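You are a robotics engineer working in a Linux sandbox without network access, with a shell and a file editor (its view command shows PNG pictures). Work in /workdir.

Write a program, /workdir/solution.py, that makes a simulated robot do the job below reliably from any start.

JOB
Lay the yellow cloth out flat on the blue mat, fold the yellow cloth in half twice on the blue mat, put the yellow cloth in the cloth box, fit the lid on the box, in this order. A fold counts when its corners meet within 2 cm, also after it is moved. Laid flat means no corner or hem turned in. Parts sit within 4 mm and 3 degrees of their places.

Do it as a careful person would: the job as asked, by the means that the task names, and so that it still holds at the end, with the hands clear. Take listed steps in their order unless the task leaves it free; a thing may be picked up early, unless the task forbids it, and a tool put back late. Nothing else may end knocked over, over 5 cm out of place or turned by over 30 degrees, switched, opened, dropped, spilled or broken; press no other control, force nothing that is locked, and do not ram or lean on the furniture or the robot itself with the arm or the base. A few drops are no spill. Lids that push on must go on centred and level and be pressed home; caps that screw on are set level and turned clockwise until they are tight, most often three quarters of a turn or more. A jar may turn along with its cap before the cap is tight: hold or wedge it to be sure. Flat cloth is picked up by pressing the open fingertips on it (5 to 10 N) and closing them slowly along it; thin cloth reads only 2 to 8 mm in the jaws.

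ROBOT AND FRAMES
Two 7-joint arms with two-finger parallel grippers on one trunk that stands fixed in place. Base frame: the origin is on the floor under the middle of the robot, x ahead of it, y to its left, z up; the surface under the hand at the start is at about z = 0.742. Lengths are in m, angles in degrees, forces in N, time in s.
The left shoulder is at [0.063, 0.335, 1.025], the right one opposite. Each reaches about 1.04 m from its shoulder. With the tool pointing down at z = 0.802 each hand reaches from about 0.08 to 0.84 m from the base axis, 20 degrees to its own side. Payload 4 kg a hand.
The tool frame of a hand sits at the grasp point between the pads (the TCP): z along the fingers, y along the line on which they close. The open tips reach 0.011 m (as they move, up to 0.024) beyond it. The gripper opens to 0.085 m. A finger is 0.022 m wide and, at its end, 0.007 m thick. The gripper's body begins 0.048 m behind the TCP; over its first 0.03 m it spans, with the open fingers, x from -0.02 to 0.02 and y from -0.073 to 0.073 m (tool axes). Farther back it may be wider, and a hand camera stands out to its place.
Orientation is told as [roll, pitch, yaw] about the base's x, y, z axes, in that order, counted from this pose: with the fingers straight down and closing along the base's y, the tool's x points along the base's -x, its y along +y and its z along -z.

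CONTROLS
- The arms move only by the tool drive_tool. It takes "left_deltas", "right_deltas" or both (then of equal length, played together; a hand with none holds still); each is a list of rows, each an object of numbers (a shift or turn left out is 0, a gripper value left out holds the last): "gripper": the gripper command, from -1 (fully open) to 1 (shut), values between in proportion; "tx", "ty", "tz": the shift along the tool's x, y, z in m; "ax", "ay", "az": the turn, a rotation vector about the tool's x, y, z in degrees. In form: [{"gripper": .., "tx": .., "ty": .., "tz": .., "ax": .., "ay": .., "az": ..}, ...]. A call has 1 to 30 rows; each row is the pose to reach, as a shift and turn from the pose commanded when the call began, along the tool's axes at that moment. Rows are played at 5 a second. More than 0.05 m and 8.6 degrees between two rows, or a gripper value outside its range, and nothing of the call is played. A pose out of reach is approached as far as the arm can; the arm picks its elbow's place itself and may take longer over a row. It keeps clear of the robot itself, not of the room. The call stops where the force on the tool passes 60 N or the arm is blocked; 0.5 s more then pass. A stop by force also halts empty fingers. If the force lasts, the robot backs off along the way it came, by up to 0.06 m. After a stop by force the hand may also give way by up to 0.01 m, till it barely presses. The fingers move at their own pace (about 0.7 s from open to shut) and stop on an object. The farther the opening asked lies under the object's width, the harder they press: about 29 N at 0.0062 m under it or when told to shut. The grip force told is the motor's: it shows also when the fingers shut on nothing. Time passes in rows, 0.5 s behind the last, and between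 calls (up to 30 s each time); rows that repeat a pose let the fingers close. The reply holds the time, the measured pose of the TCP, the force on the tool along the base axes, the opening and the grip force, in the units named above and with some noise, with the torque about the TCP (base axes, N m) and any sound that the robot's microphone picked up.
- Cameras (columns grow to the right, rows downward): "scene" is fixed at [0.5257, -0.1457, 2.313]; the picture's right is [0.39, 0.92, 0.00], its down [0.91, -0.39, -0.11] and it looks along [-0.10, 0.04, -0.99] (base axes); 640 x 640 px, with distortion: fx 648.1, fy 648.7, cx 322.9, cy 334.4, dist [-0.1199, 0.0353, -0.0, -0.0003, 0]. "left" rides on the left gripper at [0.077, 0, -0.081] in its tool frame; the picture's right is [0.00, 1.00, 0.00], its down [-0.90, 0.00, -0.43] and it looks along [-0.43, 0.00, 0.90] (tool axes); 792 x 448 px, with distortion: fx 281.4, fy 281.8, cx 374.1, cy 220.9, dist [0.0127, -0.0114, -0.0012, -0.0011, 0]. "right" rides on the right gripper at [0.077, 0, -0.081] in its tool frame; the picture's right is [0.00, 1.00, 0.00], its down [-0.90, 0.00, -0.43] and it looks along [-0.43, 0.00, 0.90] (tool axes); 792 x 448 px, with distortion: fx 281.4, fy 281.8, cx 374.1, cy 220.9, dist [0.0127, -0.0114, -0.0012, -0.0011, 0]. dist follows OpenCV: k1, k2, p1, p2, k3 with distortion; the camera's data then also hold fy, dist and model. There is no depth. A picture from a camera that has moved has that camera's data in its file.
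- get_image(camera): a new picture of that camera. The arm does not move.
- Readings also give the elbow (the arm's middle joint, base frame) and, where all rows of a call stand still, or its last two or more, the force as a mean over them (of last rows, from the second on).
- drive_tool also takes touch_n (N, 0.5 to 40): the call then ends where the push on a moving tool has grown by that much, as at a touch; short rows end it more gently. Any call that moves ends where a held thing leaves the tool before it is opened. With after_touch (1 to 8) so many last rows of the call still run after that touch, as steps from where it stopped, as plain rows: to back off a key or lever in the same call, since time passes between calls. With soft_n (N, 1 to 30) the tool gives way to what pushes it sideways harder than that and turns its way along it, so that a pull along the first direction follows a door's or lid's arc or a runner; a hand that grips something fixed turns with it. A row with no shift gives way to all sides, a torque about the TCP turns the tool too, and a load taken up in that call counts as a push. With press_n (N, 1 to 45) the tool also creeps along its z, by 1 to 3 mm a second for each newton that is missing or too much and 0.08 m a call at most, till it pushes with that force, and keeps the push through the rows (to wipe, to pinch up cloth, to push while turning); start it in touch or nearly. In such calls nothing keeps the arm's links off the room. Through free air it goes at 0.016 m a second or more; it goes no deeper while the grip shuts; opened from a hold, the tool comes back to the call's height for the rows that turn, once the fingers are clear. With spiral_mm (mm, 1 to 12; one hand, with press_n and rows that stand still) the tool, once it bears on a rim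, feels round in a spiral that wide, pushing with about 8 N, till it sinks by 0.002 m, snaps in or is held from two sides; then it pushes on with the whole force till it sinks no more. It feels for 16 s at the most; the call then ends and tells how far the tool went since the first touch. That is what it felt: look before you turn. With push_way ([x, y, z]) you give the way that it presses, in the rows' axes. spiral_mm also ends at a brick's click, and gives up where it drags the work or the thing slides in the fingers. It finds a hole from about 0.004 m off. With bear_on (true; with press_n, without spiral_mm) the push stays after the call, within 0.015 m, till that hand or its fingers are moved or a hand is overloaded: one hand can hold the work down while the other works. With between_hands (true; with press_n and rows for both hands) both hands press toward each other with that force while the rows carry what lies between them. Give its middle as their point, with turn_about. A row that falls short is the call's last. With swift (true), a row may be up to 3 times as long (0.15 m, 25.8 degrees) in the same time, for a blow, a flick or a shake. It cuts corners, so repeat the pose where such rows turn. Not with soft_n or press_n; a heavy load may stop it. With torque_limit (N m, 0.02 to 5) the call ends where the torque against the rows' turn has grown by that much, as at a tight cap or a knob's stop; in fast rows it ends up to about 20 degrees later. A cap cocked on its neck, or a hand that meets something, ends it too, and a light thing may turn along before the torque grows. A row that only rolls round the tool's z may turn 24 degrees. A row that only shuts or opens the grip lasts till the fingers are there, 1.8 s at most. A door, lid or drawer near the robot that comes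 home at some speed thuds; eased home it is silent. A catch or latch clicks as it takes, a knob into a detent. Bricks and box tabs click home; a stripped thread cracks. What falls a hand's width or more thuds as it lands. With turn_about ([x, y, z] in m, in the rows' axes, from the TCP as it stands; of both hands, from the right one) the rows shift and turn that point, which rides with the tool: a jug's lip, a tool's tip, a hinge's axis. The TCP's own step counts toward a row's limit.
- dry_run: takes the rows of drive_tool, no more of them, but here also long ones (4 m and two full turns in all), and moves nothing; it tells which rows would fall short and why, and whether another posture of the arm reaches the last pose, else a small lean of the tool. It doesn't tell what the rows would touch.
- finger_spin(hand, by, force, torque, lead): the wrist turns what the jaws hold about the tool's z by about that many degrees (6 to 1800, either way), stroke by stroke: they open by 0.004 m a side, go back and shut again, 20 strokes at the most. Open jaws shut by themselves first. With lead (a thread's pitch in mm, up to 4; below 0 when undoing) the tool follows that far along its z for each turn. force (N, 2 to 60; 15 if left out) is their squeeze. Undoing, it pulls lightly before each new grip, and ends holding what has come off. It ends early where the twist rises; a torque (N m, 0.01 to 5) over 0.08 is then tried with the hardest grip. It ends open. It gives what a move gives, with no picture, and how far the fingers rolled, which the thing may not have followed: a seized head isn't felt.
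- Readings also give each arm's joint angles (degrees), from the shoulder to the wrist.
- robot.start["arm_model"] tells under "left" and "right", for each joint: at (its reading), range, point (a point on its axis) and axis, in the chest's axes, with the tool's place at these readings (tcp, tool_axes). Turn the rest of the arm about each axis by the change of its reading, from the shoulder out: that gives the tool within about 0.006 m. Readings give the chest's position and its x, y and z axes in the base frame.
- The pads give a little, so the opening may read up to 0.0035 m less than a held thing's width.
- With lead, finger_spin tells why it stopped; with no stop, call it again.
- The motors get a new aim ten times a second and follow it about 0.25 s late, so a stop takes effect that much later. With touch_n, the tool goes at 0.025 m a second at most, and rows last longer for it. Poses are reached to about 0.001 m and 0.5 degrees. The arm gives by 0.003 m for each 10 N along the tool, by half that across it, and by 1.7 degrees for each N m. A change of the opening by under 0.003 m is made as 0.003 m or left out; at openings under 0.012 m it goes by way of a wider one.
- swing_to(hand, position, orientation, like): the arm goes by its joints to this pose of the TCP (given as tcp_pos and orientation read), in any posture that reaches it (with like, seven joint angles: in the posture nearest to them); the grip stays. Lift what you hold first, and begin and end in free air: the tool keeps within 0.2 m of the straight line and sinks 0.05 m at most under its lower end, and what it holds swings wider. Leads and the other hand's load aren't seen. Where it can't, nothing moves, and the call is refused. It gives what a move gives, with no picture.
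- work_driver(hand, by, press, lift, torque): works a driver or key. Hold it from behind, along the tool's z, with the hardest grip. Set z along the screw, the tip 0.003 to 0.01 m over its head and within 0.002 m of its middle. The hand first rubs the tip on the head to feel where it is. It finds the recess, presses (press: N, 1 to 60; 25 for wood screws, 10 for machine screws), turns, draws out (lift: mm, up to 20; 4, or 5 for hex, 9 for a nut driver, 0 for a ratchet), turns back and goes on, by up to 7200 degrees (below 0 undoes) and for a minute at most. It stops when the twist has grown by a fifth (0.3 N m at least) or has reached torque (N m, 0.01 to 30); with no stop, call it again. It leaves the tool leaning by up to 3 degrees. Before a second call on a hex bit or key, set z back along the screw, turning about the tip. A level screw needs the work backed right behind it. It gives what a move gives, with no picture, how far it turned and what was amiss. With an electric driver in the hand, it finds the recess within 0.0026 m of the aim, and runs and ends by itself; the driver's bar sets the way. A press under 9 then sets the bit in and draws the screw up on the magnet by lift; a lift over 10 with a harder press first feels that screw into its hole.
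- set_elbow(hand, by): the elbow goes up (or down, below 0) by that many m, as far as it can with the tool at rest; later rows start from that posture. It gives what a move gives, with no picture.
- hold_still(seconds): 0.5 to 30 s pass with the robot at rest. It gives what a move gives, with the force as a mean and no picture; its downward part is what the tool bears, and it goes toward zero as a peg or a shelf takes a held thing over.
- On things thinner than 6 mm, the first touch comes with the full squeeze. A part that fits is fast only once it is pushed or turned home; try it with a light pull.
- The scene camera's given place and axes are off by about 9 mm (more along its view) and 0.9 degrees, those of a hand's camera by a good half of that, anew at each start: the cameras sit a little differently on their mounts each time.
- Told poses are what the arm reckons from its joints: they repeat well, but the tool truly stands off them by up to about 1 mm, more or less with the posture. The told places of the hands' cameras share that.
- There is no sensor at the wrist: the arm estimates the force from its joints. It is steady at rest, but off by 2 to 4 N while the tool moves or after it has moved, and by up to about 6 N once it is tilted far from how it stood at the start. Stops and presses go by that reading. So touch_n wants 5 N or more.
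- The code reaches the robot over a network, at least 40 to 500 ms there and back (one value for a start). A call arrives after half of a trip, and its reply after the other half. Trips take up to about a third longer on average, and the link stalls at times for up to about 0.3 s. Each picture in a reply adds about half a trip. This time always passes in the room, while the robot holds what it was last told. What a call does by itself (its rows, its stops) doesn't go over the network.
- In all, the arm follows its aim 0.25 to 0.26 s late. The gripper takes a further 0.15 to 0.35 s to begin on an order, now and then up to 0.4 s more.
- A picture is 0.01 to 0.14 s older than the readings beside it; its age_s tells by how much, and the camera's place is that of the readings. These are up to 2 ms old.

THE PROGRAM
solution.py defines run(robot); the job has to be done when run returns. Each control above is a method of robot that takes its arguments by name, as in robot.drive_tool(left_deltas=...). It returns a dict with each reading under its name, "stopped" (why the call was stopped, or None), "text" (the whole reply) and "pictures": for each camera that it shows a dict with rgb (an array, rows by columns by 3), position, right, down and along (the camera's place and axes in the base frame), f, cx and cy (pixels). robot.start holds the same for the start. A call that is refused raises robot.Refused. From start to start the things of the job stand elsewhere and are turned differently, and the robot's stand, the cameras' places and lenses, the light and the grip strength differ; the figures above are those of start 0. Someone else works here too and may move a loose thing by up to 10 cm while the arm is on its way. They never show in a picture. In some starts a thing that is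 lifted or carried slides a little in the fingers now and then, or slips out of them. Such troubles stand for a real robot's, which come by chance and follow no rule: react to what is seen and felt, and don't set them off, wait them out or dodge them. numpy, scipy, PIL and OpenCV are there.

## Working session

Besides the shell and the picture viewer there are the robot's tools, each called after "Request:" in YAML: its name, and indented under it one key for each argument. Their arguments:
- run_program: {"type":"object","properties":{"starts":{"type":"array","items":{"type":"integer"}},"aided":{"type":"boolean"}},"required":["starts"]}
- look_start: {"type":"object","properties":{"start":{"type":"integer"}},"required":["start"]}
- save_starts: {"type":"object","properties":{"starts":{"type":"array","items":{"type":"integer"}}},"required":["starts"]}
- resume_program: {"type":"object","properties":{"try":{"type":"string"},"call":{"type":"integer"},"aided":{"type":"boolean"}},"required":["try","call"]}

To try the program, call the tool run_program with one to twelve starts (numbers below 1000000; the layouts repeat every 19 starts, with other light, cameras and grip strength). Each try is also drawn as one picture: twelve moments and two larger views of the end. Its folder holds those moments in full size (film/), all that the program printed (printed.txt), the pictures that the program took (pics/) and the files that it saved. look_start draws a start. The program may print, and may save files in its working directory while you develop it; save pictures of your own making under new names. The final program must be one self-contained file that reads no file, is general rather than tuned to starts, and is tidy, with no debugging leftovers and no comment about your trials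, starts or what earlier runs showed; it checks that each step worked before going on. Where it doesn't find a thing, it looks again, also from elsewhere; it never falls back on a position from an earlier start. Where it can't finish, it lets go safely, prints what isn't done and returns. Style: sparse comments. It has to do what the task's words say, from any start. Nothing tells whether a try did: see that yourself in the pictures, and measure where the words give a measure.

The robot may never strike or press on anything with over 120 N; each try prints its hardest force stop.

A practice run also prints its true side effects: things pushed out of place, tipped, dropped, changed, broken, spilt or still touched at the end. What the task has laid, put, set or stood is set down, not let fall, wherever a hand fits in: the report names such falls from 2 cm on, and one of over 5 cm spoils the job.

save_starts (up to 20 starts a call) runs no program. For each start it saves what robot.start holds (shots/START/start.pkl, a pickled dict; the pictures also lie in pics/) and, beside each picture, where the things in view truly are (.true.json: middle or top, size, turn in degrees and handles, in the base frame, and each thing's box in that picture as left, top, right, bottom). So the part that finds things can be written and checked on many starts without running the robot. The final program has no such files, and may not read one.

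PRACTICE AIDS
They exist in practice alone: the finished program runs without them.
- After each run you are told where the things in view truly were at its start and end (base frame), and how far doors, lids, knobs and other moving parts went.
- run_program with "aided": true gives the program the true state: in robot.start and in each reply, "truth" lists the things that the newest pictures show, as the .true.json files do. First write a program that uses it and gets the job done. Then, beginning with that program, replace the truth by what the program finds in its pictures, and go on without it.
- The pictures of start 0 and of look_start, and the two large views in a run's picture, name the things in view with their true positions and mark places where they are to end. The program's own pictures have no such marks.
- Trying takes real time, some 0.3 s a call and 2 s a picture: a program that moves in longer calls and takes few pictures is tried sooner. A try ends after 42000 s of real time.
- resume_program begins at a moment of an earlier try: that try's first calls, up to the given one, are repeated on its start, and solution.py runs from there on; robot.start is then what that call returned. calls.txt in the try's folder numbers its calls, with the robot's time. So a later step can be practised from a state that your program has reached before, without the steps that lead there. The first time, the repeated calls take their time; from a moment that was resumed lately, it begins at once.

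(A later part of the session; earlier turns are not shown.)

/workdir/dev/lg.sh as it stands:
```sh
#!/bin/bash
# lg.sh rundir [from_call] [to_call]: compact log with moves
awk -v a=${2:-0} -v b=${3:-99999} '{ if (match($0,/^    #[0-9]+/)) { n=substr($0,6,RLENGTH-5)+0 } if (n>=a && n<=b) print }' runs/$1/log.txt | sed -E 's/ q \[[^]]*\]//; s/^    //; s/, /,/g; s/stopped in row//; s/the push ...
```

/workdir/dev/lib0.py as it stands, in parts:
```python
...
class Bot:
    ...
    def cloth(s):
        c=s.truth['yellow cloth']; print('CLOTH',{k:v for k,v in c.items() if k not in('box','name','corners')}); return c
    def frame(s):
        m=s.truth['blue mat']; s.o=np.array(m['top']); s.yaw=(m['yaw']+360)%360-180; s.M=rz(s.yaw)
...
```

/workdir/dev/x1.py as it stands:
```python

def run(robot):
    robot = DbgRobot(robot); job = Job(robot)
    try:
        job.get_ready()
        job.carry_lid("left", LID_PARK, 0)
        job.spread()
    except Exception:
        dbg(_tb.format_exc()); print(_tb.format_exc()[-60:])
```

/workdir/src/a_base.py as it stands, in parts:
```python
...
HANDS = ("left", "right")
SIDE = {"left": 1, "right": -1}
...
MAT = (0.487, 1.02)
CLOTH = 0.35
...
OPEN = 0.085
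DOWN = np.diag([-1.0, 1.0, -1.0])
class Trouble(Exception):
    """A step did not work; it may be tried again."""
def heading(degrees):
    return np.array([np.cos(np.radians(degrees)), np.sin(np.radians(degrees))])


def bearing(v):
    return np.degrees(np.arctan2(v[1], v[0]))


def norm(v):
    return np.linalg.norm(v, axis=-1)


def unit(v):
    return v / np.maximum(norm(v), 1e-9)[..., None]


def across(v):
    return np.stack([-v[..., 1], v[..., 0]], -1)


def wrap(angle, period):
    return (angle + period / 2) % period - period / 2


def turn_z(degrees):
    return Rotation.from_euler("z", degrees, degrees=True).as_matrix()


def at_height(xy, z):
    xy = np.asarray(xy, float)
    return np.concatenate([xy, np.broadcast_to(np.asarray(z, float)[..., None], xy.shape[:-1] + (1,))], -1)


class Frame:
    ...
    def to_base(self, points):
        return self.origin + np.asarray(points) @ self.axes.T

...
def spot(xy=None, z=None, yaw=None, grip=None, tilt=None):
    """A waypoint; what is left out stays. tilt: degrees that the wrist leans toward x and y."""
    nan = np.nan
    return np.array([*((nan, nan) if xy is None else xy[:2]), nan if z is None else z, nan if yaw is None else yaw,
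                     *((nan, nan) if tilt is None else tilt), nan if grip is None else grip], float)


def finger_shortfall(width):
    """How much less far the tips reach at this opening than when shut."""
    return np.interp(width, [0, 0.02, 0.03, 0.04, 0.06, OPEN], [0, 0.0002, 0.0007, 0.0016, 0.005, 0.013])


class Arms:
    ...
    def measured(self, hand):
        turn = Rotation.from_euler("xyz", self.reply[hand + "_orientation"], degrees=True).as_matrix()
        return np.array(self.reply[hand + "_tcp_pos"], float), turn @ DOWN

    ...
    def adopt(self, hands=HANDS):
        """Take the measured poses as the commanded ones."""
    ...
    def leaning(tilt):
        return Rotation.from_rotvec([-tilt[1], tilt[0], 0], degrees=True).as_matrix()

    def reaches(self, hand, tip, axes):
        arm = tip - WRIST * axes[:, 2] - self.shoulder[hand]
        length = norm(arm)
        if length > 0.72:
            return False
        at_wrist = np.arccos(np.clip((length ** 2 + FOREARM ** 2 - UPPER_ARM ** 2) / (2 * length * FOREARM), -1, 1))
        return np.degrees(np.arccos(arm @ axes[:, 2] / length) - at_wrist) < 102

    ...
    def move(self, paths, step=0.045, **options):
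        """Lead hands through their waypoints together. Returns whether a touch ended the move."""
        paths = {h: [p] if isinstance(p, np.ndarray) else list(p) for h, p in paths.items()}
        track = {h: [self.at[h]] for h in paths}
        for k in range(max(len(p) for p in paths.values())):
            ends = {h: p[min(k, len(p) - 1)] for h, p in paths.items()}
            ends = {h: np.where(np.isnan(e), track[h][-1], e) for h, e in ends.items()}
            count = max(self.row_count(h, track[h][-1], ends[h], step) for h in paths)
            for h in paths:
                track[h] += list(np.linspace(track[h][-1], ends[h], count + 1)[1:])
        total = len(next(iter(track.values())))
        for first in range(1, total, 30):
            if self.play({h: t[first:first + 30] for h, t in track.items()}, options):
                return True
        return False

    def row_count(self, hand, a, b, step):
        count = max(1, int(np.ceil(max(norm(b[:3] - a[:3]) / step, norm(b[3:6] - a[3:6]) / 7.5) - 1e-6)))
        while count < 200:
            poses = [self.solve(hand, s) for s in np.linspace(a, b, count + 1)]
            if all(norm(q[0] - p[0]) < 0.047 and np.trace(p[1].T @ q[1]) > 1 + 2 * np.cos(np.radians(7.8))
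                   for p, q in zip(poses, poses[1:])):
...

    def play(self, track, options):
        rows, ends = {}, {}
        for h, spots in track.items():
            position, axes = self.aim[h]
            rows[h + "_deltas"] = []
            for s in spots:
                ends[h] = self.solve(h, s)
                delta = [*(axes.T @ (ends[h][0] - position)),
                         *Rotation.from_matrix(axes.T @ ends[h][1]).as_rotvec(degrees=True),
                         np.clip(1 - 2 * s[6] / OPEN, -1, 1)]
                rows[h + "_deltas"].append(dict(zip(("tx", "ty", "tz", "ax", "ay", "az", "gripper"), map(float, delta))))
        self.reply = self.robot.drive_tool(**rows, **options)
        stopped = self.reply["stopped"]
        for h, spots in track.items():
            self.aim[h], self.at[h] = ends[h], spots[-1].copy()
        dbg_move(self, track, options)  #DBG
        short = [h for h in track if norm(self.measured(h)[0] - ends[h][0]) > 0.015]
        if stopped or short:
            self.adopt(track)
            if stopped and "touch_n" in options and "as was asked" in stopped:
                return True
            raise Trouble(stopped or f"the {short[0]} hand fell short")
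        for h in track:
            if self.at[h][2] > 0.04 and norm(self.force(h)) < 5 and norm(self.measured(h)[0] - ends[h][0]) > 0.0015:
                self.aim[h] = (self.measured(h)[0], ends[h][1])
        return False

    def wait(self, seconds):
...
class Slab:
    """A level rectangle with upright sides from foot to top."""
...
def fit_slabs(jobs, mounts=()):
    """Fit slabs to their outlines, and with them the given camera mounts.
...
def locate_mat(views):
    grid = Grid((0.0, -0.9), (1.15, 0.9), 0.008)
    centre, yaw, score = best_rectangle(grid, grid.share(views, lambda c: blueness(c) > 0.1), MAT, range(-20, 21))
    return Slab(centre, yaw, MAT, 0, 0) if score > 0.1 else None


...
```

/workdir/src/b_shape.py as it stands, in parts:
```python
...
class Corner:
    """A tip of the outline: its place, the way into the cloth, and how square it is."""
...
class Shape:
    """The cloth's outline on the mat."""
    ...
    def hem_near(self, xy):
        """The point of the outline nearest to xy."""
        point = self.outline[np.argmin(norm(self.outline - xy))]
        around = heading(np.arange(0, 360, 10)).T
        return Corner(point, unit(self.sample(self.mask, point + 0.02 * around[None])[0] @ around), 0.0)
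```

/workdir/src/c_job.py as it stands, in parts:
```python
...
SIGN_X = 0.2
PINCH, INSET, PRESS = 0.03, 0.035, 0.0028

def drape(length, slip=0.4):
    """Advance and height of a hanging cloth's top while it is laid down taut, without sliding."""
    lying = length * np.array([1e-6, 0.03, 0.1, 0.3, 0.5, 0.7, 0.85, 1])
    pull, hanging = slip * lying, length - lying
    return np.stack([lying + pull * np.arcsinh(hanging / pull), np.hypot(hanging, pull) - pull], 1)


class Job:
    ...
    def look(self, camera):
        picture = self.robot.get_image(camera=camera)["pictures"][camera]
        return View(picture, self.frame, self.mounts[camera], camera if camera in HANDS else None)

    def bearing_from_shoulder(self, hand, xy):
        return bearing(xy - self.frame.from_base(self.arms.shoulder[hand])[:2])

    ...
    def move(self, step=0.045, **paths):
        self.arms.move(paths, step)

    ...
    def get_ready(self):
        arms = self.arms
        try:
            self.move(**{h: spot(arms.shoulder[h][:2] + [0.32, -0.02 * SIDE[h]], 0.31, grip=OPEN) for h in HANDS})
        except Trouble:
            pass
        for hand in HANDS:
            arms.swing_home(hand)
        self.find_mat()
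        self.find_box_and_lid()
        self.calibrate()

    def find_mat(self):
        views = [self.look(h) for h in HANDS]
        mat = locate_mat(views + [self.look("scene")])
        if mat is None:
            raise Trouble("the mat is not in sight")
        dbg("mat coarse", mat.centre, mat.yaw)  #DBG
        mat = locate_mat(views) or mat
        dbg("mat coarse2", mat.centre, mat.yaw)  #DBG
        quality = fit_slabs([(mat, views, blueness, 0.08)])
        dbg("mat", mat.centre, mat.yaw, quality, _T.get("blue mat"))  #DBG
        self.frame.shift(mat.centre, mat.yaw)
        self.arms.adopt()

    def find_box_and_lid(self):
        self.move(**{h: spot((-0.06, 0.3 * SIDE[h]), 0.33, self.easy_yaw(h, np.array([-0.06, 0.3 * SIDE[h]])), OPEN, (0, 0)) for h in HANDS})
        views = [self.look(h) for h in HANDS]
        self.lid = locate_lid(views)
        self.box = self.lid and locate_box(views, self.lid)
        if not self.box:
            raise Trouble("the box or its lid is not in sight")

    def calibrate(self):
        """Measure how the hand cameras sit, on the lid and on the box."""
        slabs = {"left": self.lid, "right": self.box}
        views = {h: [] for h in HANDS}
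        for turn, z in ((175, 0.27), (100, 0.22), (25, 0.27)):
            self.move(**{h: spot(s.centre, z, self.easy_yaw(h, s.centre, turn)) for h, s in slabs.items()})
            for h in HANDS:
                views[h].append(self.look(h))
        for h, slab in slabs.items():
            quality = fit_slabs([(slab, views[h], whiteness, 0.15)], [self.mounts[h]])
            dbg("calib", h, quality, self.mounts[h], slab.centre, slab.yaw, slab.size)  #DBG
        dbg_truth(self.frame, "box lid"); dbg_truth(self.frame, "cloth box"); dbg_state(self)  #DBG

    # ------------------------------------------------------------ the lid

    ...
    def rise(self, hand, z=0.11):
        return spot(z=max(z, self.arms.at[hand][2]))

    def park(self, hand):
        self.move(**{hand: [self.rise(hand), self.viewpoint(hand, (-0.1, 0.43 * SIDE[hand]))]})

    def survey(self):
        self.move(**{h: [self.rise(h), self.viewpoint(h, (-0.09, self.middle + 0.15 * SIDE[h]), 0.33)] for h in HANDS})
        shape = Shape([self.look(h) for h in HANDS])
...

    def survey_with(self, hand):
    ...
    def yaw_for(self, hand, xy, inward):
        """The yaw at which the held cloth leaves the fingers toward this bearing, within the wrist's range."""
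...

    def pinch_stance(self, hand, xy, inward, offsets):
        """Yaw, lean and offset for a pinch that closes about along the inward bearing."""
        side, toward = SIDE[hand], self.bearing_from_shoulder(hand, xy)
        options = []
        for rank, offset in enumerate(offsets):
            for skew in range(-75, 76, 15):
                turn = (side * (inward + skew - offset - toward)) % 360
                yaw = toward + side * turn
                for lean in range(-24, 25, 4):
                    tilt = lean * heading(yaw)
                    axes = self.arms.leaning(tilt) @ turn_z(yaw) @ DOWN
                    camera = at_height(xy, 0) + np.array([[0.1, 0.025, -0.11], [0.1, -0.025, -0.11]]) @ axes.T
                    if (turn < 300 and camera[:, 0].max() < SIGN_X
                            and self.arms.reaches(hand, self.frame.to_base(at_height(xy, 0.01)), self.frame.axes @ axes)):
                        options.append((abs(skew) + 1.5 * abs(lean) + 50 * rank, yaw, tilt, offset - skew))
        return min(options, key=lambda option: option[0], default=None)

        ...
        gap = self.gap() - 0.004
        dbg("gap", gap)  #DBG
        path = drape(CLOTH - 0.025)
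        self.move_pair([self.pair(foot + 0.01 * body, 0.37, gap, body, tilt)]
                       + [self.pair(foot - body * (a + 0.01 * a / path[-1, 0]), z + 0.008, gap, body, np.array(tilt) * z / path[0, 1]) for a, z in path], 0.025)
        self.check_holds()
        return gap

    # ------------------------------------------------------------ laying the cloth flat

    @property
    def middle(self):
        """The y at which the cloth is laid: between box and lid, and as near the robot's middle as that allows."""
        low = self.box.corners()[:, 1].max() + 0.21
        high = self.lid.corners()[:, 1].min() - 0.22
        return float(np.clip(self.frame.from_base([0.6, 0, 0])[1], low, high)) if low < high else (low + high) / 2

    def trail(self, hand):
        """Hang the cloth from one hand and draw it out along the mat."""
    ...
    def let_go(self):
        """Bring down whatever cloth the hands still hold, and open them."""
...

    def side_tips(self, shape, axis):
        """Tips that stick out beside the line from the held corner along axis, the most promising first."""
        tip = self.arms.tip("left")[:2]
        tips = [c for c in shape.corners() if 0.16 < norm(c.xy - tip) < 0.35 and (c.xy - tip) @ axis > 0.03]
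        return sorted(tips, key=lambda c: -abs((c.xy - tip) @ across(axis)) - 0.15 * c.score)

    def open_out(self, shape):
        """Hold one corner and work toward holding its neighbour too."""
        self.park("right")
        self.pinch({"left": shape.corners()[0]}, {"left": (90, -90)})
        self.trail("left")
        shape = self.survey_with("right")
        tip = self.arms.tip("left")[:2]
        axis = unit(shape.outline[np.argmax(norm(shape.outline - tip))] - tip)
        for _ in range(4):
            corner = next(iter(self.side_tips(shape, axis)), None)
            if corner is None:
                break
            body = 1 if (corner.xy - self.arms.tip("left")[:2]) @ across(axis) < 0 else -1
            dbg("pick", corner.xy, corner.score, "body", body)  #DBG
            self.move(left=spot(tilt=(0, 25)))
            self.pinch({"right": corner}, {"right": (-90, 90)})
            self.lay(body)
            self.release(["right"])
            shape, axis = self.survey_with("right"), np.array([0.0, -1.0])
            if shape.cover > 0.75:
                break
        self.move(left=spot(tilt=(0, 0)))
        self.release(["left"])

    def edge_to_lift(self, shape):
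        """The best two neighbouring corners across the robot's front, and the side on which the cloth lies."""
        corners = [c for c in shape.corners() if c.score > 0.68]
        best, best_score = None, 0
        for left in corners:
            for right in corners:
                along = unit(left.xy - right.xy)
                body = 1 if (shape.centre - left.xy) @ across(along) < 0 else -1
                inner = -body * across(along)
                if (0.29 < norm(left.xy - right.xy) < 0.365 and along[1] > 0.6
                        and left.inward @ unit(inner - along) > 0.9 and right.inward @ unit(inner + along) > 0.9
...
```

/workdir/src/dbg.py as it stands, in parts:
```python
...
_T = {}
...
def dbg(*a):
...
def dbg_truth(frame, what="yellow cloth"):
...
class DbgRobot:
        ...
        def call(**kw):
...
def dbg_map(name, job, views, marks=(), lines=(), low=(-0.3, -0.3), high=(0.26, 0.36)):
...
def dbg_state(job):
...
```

```bash
cd /workdir && W=170 dev/lg.sh 013_start1 | grep "^#" | sed -E 's/t=[0-9.]+ //' | tail -32; python3 - <<'EOF'
import cv2,numpy as np
fs=['178_left','179_right','185_left','186_right','192_left','193_right']
ims=[cv2.imread(f'/workdir/runs/013_start1/pics/{f}.png')[30:400,100:700] for f in fs]
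cv2.imwrite('/tmp/a.png',np.vstack([np.hstack(ims[0::2]),np.hstack(ims[1::2])]))
EOF
```

```text
#137 l [-0.1616,0.1742,0.0098] err 0.0016 yaw -0 F [-0.9,1.0,1.4] w 0.04 0.0 
#137 r [-0.1632,-0.1221,0.0108] err 0.0021 yaw -0 F [-0.3,-0.4,-2.6] w 0.04 0.1 
#138 l [-0.1609,0.1739,-0.0014] err 0.0147 yaw -0 F [-0.6,1.2,1.9] w 0.04 0.0  5 (left hand): the force on the tool changed by as much as was asked; the commanded
#139 r [-0.1639,-0.1216,-0.0008] err 0.0153 yaw -0 F [-0.3,-0.4,-1.1] w 0.0395 0.1  5 (right hand): the force on the tool changed by as much as was asked; the com
#140 l [-0.1611,0.1545,0.0] err 0.0027 yaw -0 F [-1.2,1.8,7.8] w 0.002 30.9 
#140 r [-0.1628,-0.1026,0.0005] err 0.0029 yaw -0 F [-0.3,-3.7,4.9] w 0.002 30.7 
#141 l [-0.1612,0.1534,0.0701] err 0.0005 yaw -0 F [-0.5,-0.4,0.3] w 0.002 31.4 
#141 r [-0.1632,-0.1016,0.0694] err 0.0009 yaw -0 F [0.4,-1.4,-1.3] w 0.002 31.2 
#144 l [-0.1613,0.1535,0.0001] err 0.0021 yaw -0 F [-0.7,0.9,8.3] w 0.002 30.4 
#144 r [-0.1637,-0.1018,0.0004] err 0.0018 yaw -0 F [-0.5,-1.2,9.1] w 0.002 30.7 
#145 l [-0.1612,0.1534,0.0001] err 0.0031 yaw -0 F [-0.5,1.8,9.5] w 0.002 30.5 
#145 r [-0.1638,-0.1017,0.0004] err 0.0028 yaw -0 F [0.6,-2.0,8.1] w 0.002 30.7 
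#146 l [-0.1609,0.1786,-0.0051] err 0.0051 yaw -0 F [-1.0,-2.9,11.3] w 0.0565 2.4 
#146 r [-0.1635,-0.1262,-0.005] err 0.0047 yaw -0 F [-1.5,1.5,13.0] w 0.0565 3.1 
#147 l [-0.1425,0.1731,0.1194] err 0.0009 yaw 20 F [-1.1,0.5,1.1] w 0.0853 0.1 
#147 r [-0.143,-0.12,0.12] err 0.0001 yaw -20 F [0.3,-0.8,-0.7] w 0.0853 0.1 
#150 l [-0.1566,0.1708,0.0095] err 0.0009 yaw 46 F [0.5,0.4,1.5] w 0.05 0.1 
#150 r [-0.1514,-0.1177,0.0093] err 0.0007 yaw -44 F [-1.4,-1.0,-2.3] w 0.05 0.0 
#151 l [-0.1559,0.1708,-0.0028] err 0.0132 yaw 46 F [-0.5,1.5,2.9] w 0.05 0.0  5 (left hand): the force on the tool changed by as much as was asked; the commanded
#152 r [-0.1507,-0.1185,-0.0028] err 0.0133 yaw -44 F [0.0,-1.7,-0.2] w 0.05 0.1  5 (right hand): the force on the tool changed by as much as was asked; the comma
#153 l [-0.138,0.1541,0.0001] err 0.0025 yaw 46 F [-2.1,1.7,6.7] w 0.0015 30.7 
#153 r [-0.1341,-0.1007,0.0004] err 0.0028 yaw -44 F [-1.5,-3.2,5.2] w 0.002 8.0 
#154 l [-0.1382,0.1538,0.0702] err 0.0004 yaw 46 F [-1.7,0.3,-0.5] w 0.0015 30.4 
#154 r [-0.1342,-0.1005,0.0703] err 0.0011 yaw -44 F [0.4,-1.7,-1.9] w 0.002 7.6 
#157 l [-0.1378,0.153,0.0006] err 0.0057 yaw 46 F [-2.1,2.5,15.0] w 0.0015 30.4 
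#157 r [-0.133,-0.0995,0.0004] err 0.0056 yaw -44 F [-0.2,-2.4,10.7] w 0.002 7.9 
#158 l [-0.1378,0.153,0.0005] err 0.0066 yaw 46 F [-2.6,2.6,16.9] w 0.0015 30.8 
#158 r [-0.133,-0.0996,0.0004] err 0.0066 yaw -44 F [-0.9,-1.6,12.1] w 0.002 8.0 
#159 l [-0.1577,0.1723,-0.0085] err 0.0081 yaw 46 F [2.9,-2.0,15.4] w 0.0685 4.9 
#159 r [-0.1518,-0.1195,-0.0074] err 0.0094 yaw -44 F [2.1,2.9,14.9] w 0.0675 5.2 
#160 l [-0.1622,0.1765,0.04] err 0.0844 yaw 20 F [-1.0,0.4,-0.5] w 0.0653 0.1  3 (left hand): the held thing left the tool; the commanded pose is now the measured
#160 r [-0.1567,-0.1235,0.0403] err 0.0838 yaw -20 F [0.7,-0.4,-2.4] w 0.0653 0.1  3 (left hand): the held thing left the tool; the commanded pose is now the meas
```

View /tmp/a.png

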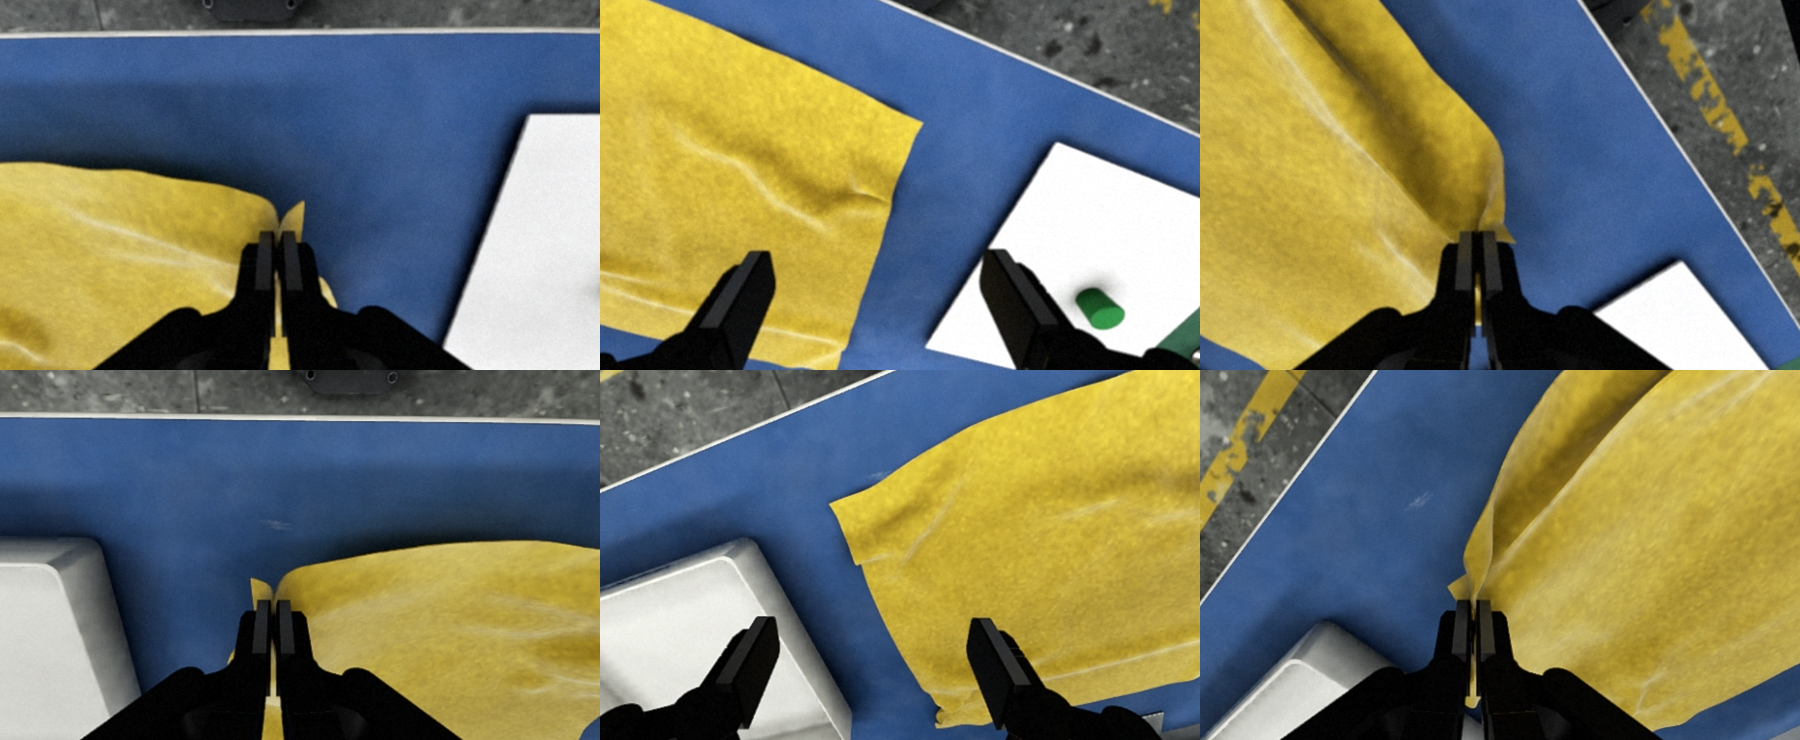

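```bash
cd /workdir && python3 - <<'EOF'
p='src/a_base.py'; s=open(p).read()
s=s.replace('''        total = len(next(iter(track.values())))
        for first in range(1, total, 30):
            if self.play({h: t[first:first + 30] for h, t in track.items()}, options):
                return True
        return False
''','''        total = len(next(iter(track.values())))
        for first in range(1, total, 30):
            stopped = self.play({h: t[first:first + 30] for h, t in track.items()}, options)
            if stopped and "touch_n" in options and "as was asked" in stopped:
                return True
            if stopped and "left the tool" in stopped and any(h in stopped and self.at[h][6] > 0.04 for h in paths):
                return self.move({h: t[first + int(re.search(r"row (\\d+)", stopped)[1]) - 1:] for h, t in track.items()}, step, **options)
            if stopped:
                raise Trouble(stopped)
        return False
''')
s=s.replace('''            self.adopt(track)
            if stopped and "touch_n" in options and "as was asked" in stopped:
                return True
            raise Trouble(stopped or f"the {short[0]} hand fell short")
''','''            self.adopt(track)
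            return stopped or f"the {short[0]} hand fell short"
''')
s=s.replace('''                self.aim[h] = (self.measured(h)[0], ends[h][1])
        return False
''','''                self.aim[h] = (self.measured(h)[0], ends[h][1])
        return None
''')
s=s.replace('''    def play(self, track, options):
''','''    def play(self, track, options):
        """Drive the rows of one call. Returns why it stopped, or None."""
''')
s=s.replace("import cv2\n","import re\n\nimport cv2\n")
open(p,'w').write(s)

p='src/c_job.py'; s=open(p).read()
s=s.replace("PINCH, INSET, PRESS = 0.03, 0.035, 0.0028",'''PINCH, PRESS = 0.04, 0.0025
ALONG_HEM, FROM_HEM = 0.027, 0.016''')
a=s.index("    def pinch_stance"); b=s.index("    # ------------------------------------------------------------ laying the cloth flat")
s=s[:a]+'''    def pinch_stance(self, hand, corner, offsets):
        """Cost, yaw, lean and offset for a pinch that closes along one of the corner's hems; None if out of reach.

        An offset is the bearing into the cloth less the hand's yaw; the earlier ones are preferred."""
        side, xy = SIDE[hand], corner.xy + 0.03 * corner.inward
        toward = self.bearing_from_shoulder(hand, xy)
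        options = []
        for rank, offset in enumerate(offsets):
            for skew in range(-30, 31, 10):
                turn = (side * (bearing(corner.inward) + skew - side * offset - toward)) % 360
                yaw = toward + side * turn
                for lean in range(-24, 25, 4):
                    tilt = lean * heading(yaw)
                    axes = self.arms.leaning(tilt) @ turn_z(yaw) @ DOWN
                    camera = at_height(xy, 0) + np.array([[0.1, 0.025, -0.11], [0.1, -0.025, -0.11]]) @ axes.T
                    if (turn < 280 and camera[:, 0].max() < SIGN_X
                            and self.arms.reaches(hand, self.frame.to_base(at_height(xy, 0.02)), self.frame.axes @ axes)):
                        options.append((abs(skew) + abs(lean) + 30 * rank, yaw, tilt, side * offset - skew))
        return min(options, key=lambda option: option[0], default=None)

    def hem_of(self, hand, offset):
        """The way along which the hand's fingers close, into the cloth."""
        return heading(self.arms.at[hand][3] + 90 * np.sign(wrap(offset, 360)))

    def touch(self, hand):
        self.move(0.02, **{hand: spot(z=min(0.012, self.arms.at[hand][2]))})
        if not self.arms.move({hand: spot(z=-0.016)}, 0.004, touch_n=6):
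            raise Trouble("the fingers did not meet the mat")

    def slide_fingers(self, shifts, width, press=PRESS):
        """Open or shut the fingers slowly while their tips press on the cloth and the hands shift."""
        paths = {}
        for h, shift in shifts.items():
            at = self.arms.at[h]
            first = at[6]
            widths = np.arange(first, 0.0149, -0.005) if width < first else [first, *np.arange(0.015, width + 0.001, 0.005)]
            paths[h] = [spot(at[:2] + shift * (w - first) / (width - first), grip=w,
                             z=at[2] - press + finger_shortfall(first) - finger_shortfall(w) + 0.0003 * (k % 2))
                        for k, w in enumerate(widths)] + [spot(grip=width)]
        self.move(**paths)

    def pinch(self, hand, corner, offsets):
        """Look at a corner from close by and pinch it up."""
        stance = self.pinch_stance(hand, corner, offsets)
        if stance is None:
            raise Trouble("the cloth is out of reach")
        _, yaw, tilt, offset = stance
        for attempt in range(3):
            self.move(**{hand: [self.rise(hand, 0.09), spot(corner.xy + 0.03 * corner.inward, 0.09, yaw, OPEN, tilt)]})
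            near = Shape([self.look(hand)])
            seen = min(near.corners(0.04) + [near.hem_near(corner.xy)], key=lambda c: norm(c.xy - corner.xy) - 0.02 * (c.score > 0))
            dbg_map("close", self, near.views, [seen.xy, corner.xy], [near.outline]); dbg("close", hand, corner.xy, seen.xy, round(seen.score, 2), round(yaw), tilt, offset)  #DBG
            if norm(seen.xy - corner.xy) > 0.025 or seen.inward @ corner.inward < 0.5:
                raise Trouble("the cloth is no longer where it was seen")
            corner = Corner(seen.xy, corner.inward, corner.score)
            hem = self.hem_of(hand, offset)
            width = PINCH + 0.005 * attempt
            along, deep = ALONG_HEM + 0.003 * attempt, FROM_HEM + 0.006 * attempt
            inset = (along + deep) / 2 ** 0.5 * corner.inward + (along - deep) / 2 ** 0.5 * across(corner.inward) * np.sign(across(corner.inward) @ hem)
            self.move(0.03, **{hand: [spot(corner.xy + inset, 0.07, grip=width), spot(z=0.012)]})
            self.touch(hand)
            self.slide_fingers({hand: hem * width / 2}, 0, PRESS + 0.0007 * attempt)
            self.move(0.01, **{hand: spot(z=0.015)})
            if self.arms.width(hand) > 0.0006:
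                self.holds[hand] = offset
                return
            dbg("MISS", hand)  #DBG
            self.move(**{hand: spot(grip=PINCH)})
        raise Trouble("the cloth could not be pinched")

    def check_holds(self):
        for hand in self.holds:
            if self.arms.width(hand) < 0.0004:
                raise Trouble(f"the {hand} hand has lost the cloth")

    def release(self, hands):
        """Set the pinched cloth down and smooth the pleat out with the opening fingers."""
        for hand in hands:
            self.touch(hand)
        self.slide_fingers({h: -self.hem_of(h, self.holds.pop(h)) * 0.025 for h in hands}, 0.05, 0.0018)
        self.move(0.02, **{h: spot(z=0.06) for h in hands})

    def pair(self, x, z, gap, body, tilt=(0, 0)):
        """Waypoints of both hands holding an edge along y; the cloth lies toward +x (body 1) or -x (body -1)."""
        places = {h: np.array([x, self.middle + SIDE[h] * gap / 2]) for h in HANDS}
        return {h: spot(xy, z, self.yaw_for(h, xy, bearing([body, -SIDE[h]])), None, tilt) for h, xy in places.items()}

    def move_pair(self, waypoints, step=0.03, **options):
        return self.arms.move({h: [w[h] for w in waypoints] for h in HANDS}, step, **options)

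    def gap(self):
        return norm(self.arms.tip("left") - self.arms.tip("right"))

    def lay(self, body, length=CLOTH - FROM_HEM):
        """Lift the cloth with both hands, draw it taut and lay it down."""
        gap = np.clip(self.gap(), 0.2, 0.25)
        foot, tilt = (-0.22, np.zeros(2)) if body < 0 else (0.15, np.array([-25, 0]))
        self.move(0.03, **{h: spot(z=0.1) for h in HANDS})
        self.move_pair([self.pair(-0.05 + 0.1 * body, 0.39, gap, body, tilt)])
        self.check_holds()
        self.move_pair([self.pair(-0.05 + 0.1 * body, 0.39, 0.42, body, tilt)], 0.004, touch_n=5)
        gap = self.gap() - 0.004
        dbg("gap", gap)  #DBG
        path = drape(length)
        self.move_pair([self.pair(foot + 0.01 * body, 0.38, gap, body, tilt)] * 3
                       + [self.pair(foot - body * a * 1.03, z + 0.008, gap, body, tilt * z / length) for a, z in path], 0.025)
        self.check_holds()

'''+s[b:]
a=s.index("    def side_tips")
s=s[:a]+'''    def side_tips(self, shape, axis):
        """Tips that stick out beside the line from the held corner along axis, the most promising first."""
        tip = self.arms.tip("left")[:2]
        tips = [c for c in shape.corners() if 0.15 < norm(c.xy - tip) < 0.35 and (c.xy - tip) @ axis > 0.03]
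        return sorted(tips, key=lambda c: -abs((c.xy - tip) @ across(axis)) - 0.15 * c.score)

    def open_out(self, shape):
        """Hold one corner, draw the cloth out, and drape it from that corner and from the tip that sticks out beside it."""
        offsets = (-135, -45, 135)
        corners = [c for c in shape.corners() if self.pinch_stance("left", c, offsets)]
        if not corners:
            raise Trouble("no corner of the cloth is in reach")
        self.park("right")
        self.pinch("left", max(corners, key=lambda c: c.score + 2 * norm(c.xy - shape.centre)), offsets)
        self.trail("left")
        shape = self.survey_with("right")
        tip = self.arms.tip("left")[:2]
        axis = unit(shape.outline[np.argmax(norm(shape.outline - tip))] - tip)
        for corner in self.side_tips(shape, axis):
            body = 1 if (corner.xy - tip) @ across(axis) < 0 else -1
            offsets = (-45, -135) if body > 0 else (-135, 135)
            if self.pinch_stance("right", corner, offsets):
                dbg("pick", corner.xy, corner.score, "body", body)  #DBG
                self.move(left=spot(tilt=(0, 25)))
                self.pinch("right", corner, offsets)
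                self.lay(body, 0.3)
                break
        self.move(left=spot(tilt=(0, 0)))
        self.release(list(self.holds))

    def edge_to_lift(self, shape):
        """The best two neighbouring corners across the robot's front, and the side on which the cloth lies."""
        corners = [c for c in shape.corners() if c.score > (0.4 if shape.cover > 0.75 else 0.68)]
        best, best_score = None, 0
        for left in corners:
            for right in corners:
                along = unit(left.xy - right.xy)
                body = 1 if (shape.centre - left.xy) @ across(along) < 0 else -1
                inner, pair = -body * across(along), {"left": left, "right": right}
                if (0.27 < norm(left.xy - right.xy) < 0.365 and along[1] > 0.6
                        and left.inward @ unit(inner - along) > 0.88 and right.inward @ unit(inner + along) > 0.88
                        and left.score + right.score > best_score
                        and all(self.pinch_stance(h, pair[h], self.edge_offsets(body)) for h in HANDS)):
                    best, best_score = (pair, body), left.score + right.score
        return best

    @staticmethod
    def edge_offsets(body):
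        return (-45, -135) if body > 0 else (-135, 135)

    def spread(self):
        for _ in range(5):
            try:
                shape = self.survey()
                if shape.cover > 0.965 and min([c.score for c in shape.corners()[:4]]) > 0.85:
                    return shape
                edge = self.edge_to_lift(shape)
                if edge:
                    pair, body = edge
                    dbg("edge", body)  #DBG
                    for hand in HANDS:
                        self.pinch(hand, pair[hand], self.edge_offsets(body))
                    self.lay(body)
                    self.release(HANDS)
                else:
                    self.open_out(shape)
            except Trouble as trouble:
                dbg("TROUBLE", trouble)  #DBG
                self.let_go()
        self.survey()
        raise Trouble("the cloth does not lie flat")
'''
s=s.replace('''        dbg_truth(self.frame, "box lid"); dbg_truth(self.frame, "cloth box"); dbg_state(self)  #DBG
''','''        dbg_truth(self.frame, "box lid"); dbg_truth(self.frame, "cloth box"); dbg_state(self)  #DBG
''')
s=s.replace('''        self.find_mat()
        self.find_box_and_lid()
        self.calibrate()
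''','''        views = [self.look(h) for h in HANDS]
        self.find_mat(views)
        self.find_box_and_lid()
        views += self.calibrate()
        self.refine_mat(views)
''')
a=s.index("    def find_mat"); b=s.index("    def find_box_and_lid")
s=s[:a]+'''    def find_mat(self, views):
        mat = locate_mat(views) or locate_mat(views + [self.look("scene")])
        if mat is None:
            raise Trouble("the mat is not in sight")
        self.frame.shift(mat.centre, mat.yaw)
        self.refine_mat(views)

    def refine_mat(self, views):
        mat = Slab((0, 0), 0, MAT, 0, 0)
        if fit_slabs([(mat, views, blueness, 0.08)])[0] > 0.4:
            self.frame.shift(mat.centre, mat.yaw)
            for slab in filter(None, (self.lid, self.box)):
                slab.centre, slab.yaw = (slab.centre - mat.centre) @ turn_z(mat.yaw)[:2, :2], slab.yaw - mat.yaw
        self.arms.adopt()
        dbg("mat", self.frame.origin, bearing(self.frame.axes[:, 0]), _T.get("blue mat"))  #DBG

'''+s[b:]
s=s.replace('''dbg_truth(self.frame, "cloth box"); dbg_state(self)  #DBG
''','''dbg_truth(self.frame, "cloth box"); dbg_state(self)  #DBG
        return views["left"] + views["right"]
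''')
open(p,'w').write(s)
EOF
W=330 dev/lg.sh 012_start12 56 | head -14; grep "#5[6-9]\|#6[0-2]" runs/012_start12/log.txt | grep -o "#[0-9]* t=[0-9.]* [lr]\|q \[.*\]" | paste - - ; python3 build.py dev/x1.py
```

```text
#56 t=100.8 r [0.0208,0.0758,0.0198] err 0.0008 yaw -105 F [0.1,0.3,0.2] w 0.0015 31.0 
#57 t=102.4 l [-0.0396,0.2609,0.1197] err 0.0009 yaw -0 F [-2.0,2.9,2.2] w 0.0019 30.5 
#57 t=102.4 r [0.0206,0.0757,0.119] err 0.0014 yaw -105 F [0.5,0.8,-1.4] w 0.0015 30.1 
#58 t=106.0 l [-0.2005,0.0909,0.3896] err 0.0007 yaw -30 F [-2.0,-0.5,0.7] w 0.0019 30.8 
#58 t=106.0 r [-0.2002,-0.1053,0.3893] err 0.0013 yaw -135 F [-1.0,0.7,0.8] w 0.0015 30.9 
#59 t=107.8 l [-0.2012,0.0973,0.3899] err 0.0717 yaw 192 F [-0.4,-1.3,-0.1] w 0.0019 31.2  5 (left hand): the force on the tool changed by as much as was asked; the commanded pose now li
#59 t=107.8 r [-0.2005,-0.1114,0.3892] err 0.0713 yaw -135 F [-0.1,3.1,0.3] w 0.0015 30.7  5 (left hand): the force on the tool changed by as much as was asked; the commanded pose now li
gap 0.2047
#60 t=110.8 l [-0.2075,0.0977,0.3847] err 0.0145 yaw 132 F [-0.6,-1.4,1.9] w 0.0019 30.4 
#60 t=110.8 r [-0.2075,-0.1114,0.3858] err 0.0150 yaw -135 F [-0.3,1.4,0.1] w 0.0015 30.8 
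!! ['left hand out of reach,approached as far as the arm can: row 11 (row 11: joint 6,7 at its end (1 is at the shoulder); short by 0.001 m and 7.0 degrees)']
TROUBLE the right hand fell short
#61 t=113.5 l [-0.2095,0.0971,0.12] err 0.0019 yaw 280 F [0.5,0.3,1.7] w 0.0019 31.3 
#61 t=113.5 r [-0.2086,-0.1116,0.1195] err 0.0012 yaw -135 F [0.1,1.1,-0.8] w 0.0015 30.2 
#56 t=100.8 r	q [34, 70, -21, 37, 20, 75, 26]
#57 t=102.4 l	q [-49, 58, -70, 90, 32, 63, 162]
#57 t=102.4 r	q [36, 66, -21, 27, 19, 88, 28]
#58 t=106.0 l	q [-23, 24, -84, 77, 24, 99, 155]
#58 t=106.0 r	q [28, 14, -20, 70, 5, 96, -4]
#59 t=107.8 l	q [-24, 19, -77, 78, 18, 97, 137]
#59 t=107.8 r	q [27, 14, -20, 72, 5, 95, -3]
#60 t=110.8 l	q [-15, 48, -118, 80, 47, 117, 175]
#60 t=110.8 r	q [27, 13, -20, 73, 5, 95, -4]
#61 t=113.5 l	q [-17, 69, -103, 116, 66, 92, 160]
#61 t=113.5 r	q [29, 25, -18, 109, 10, 48, -10]
#62 t=115.3 l	q [-8, 85, -123, 114, 70, 117, 175]
#62 t=115.3 r	q [28, 23, -19, 106, 9, 52, -9]
989 lines
```

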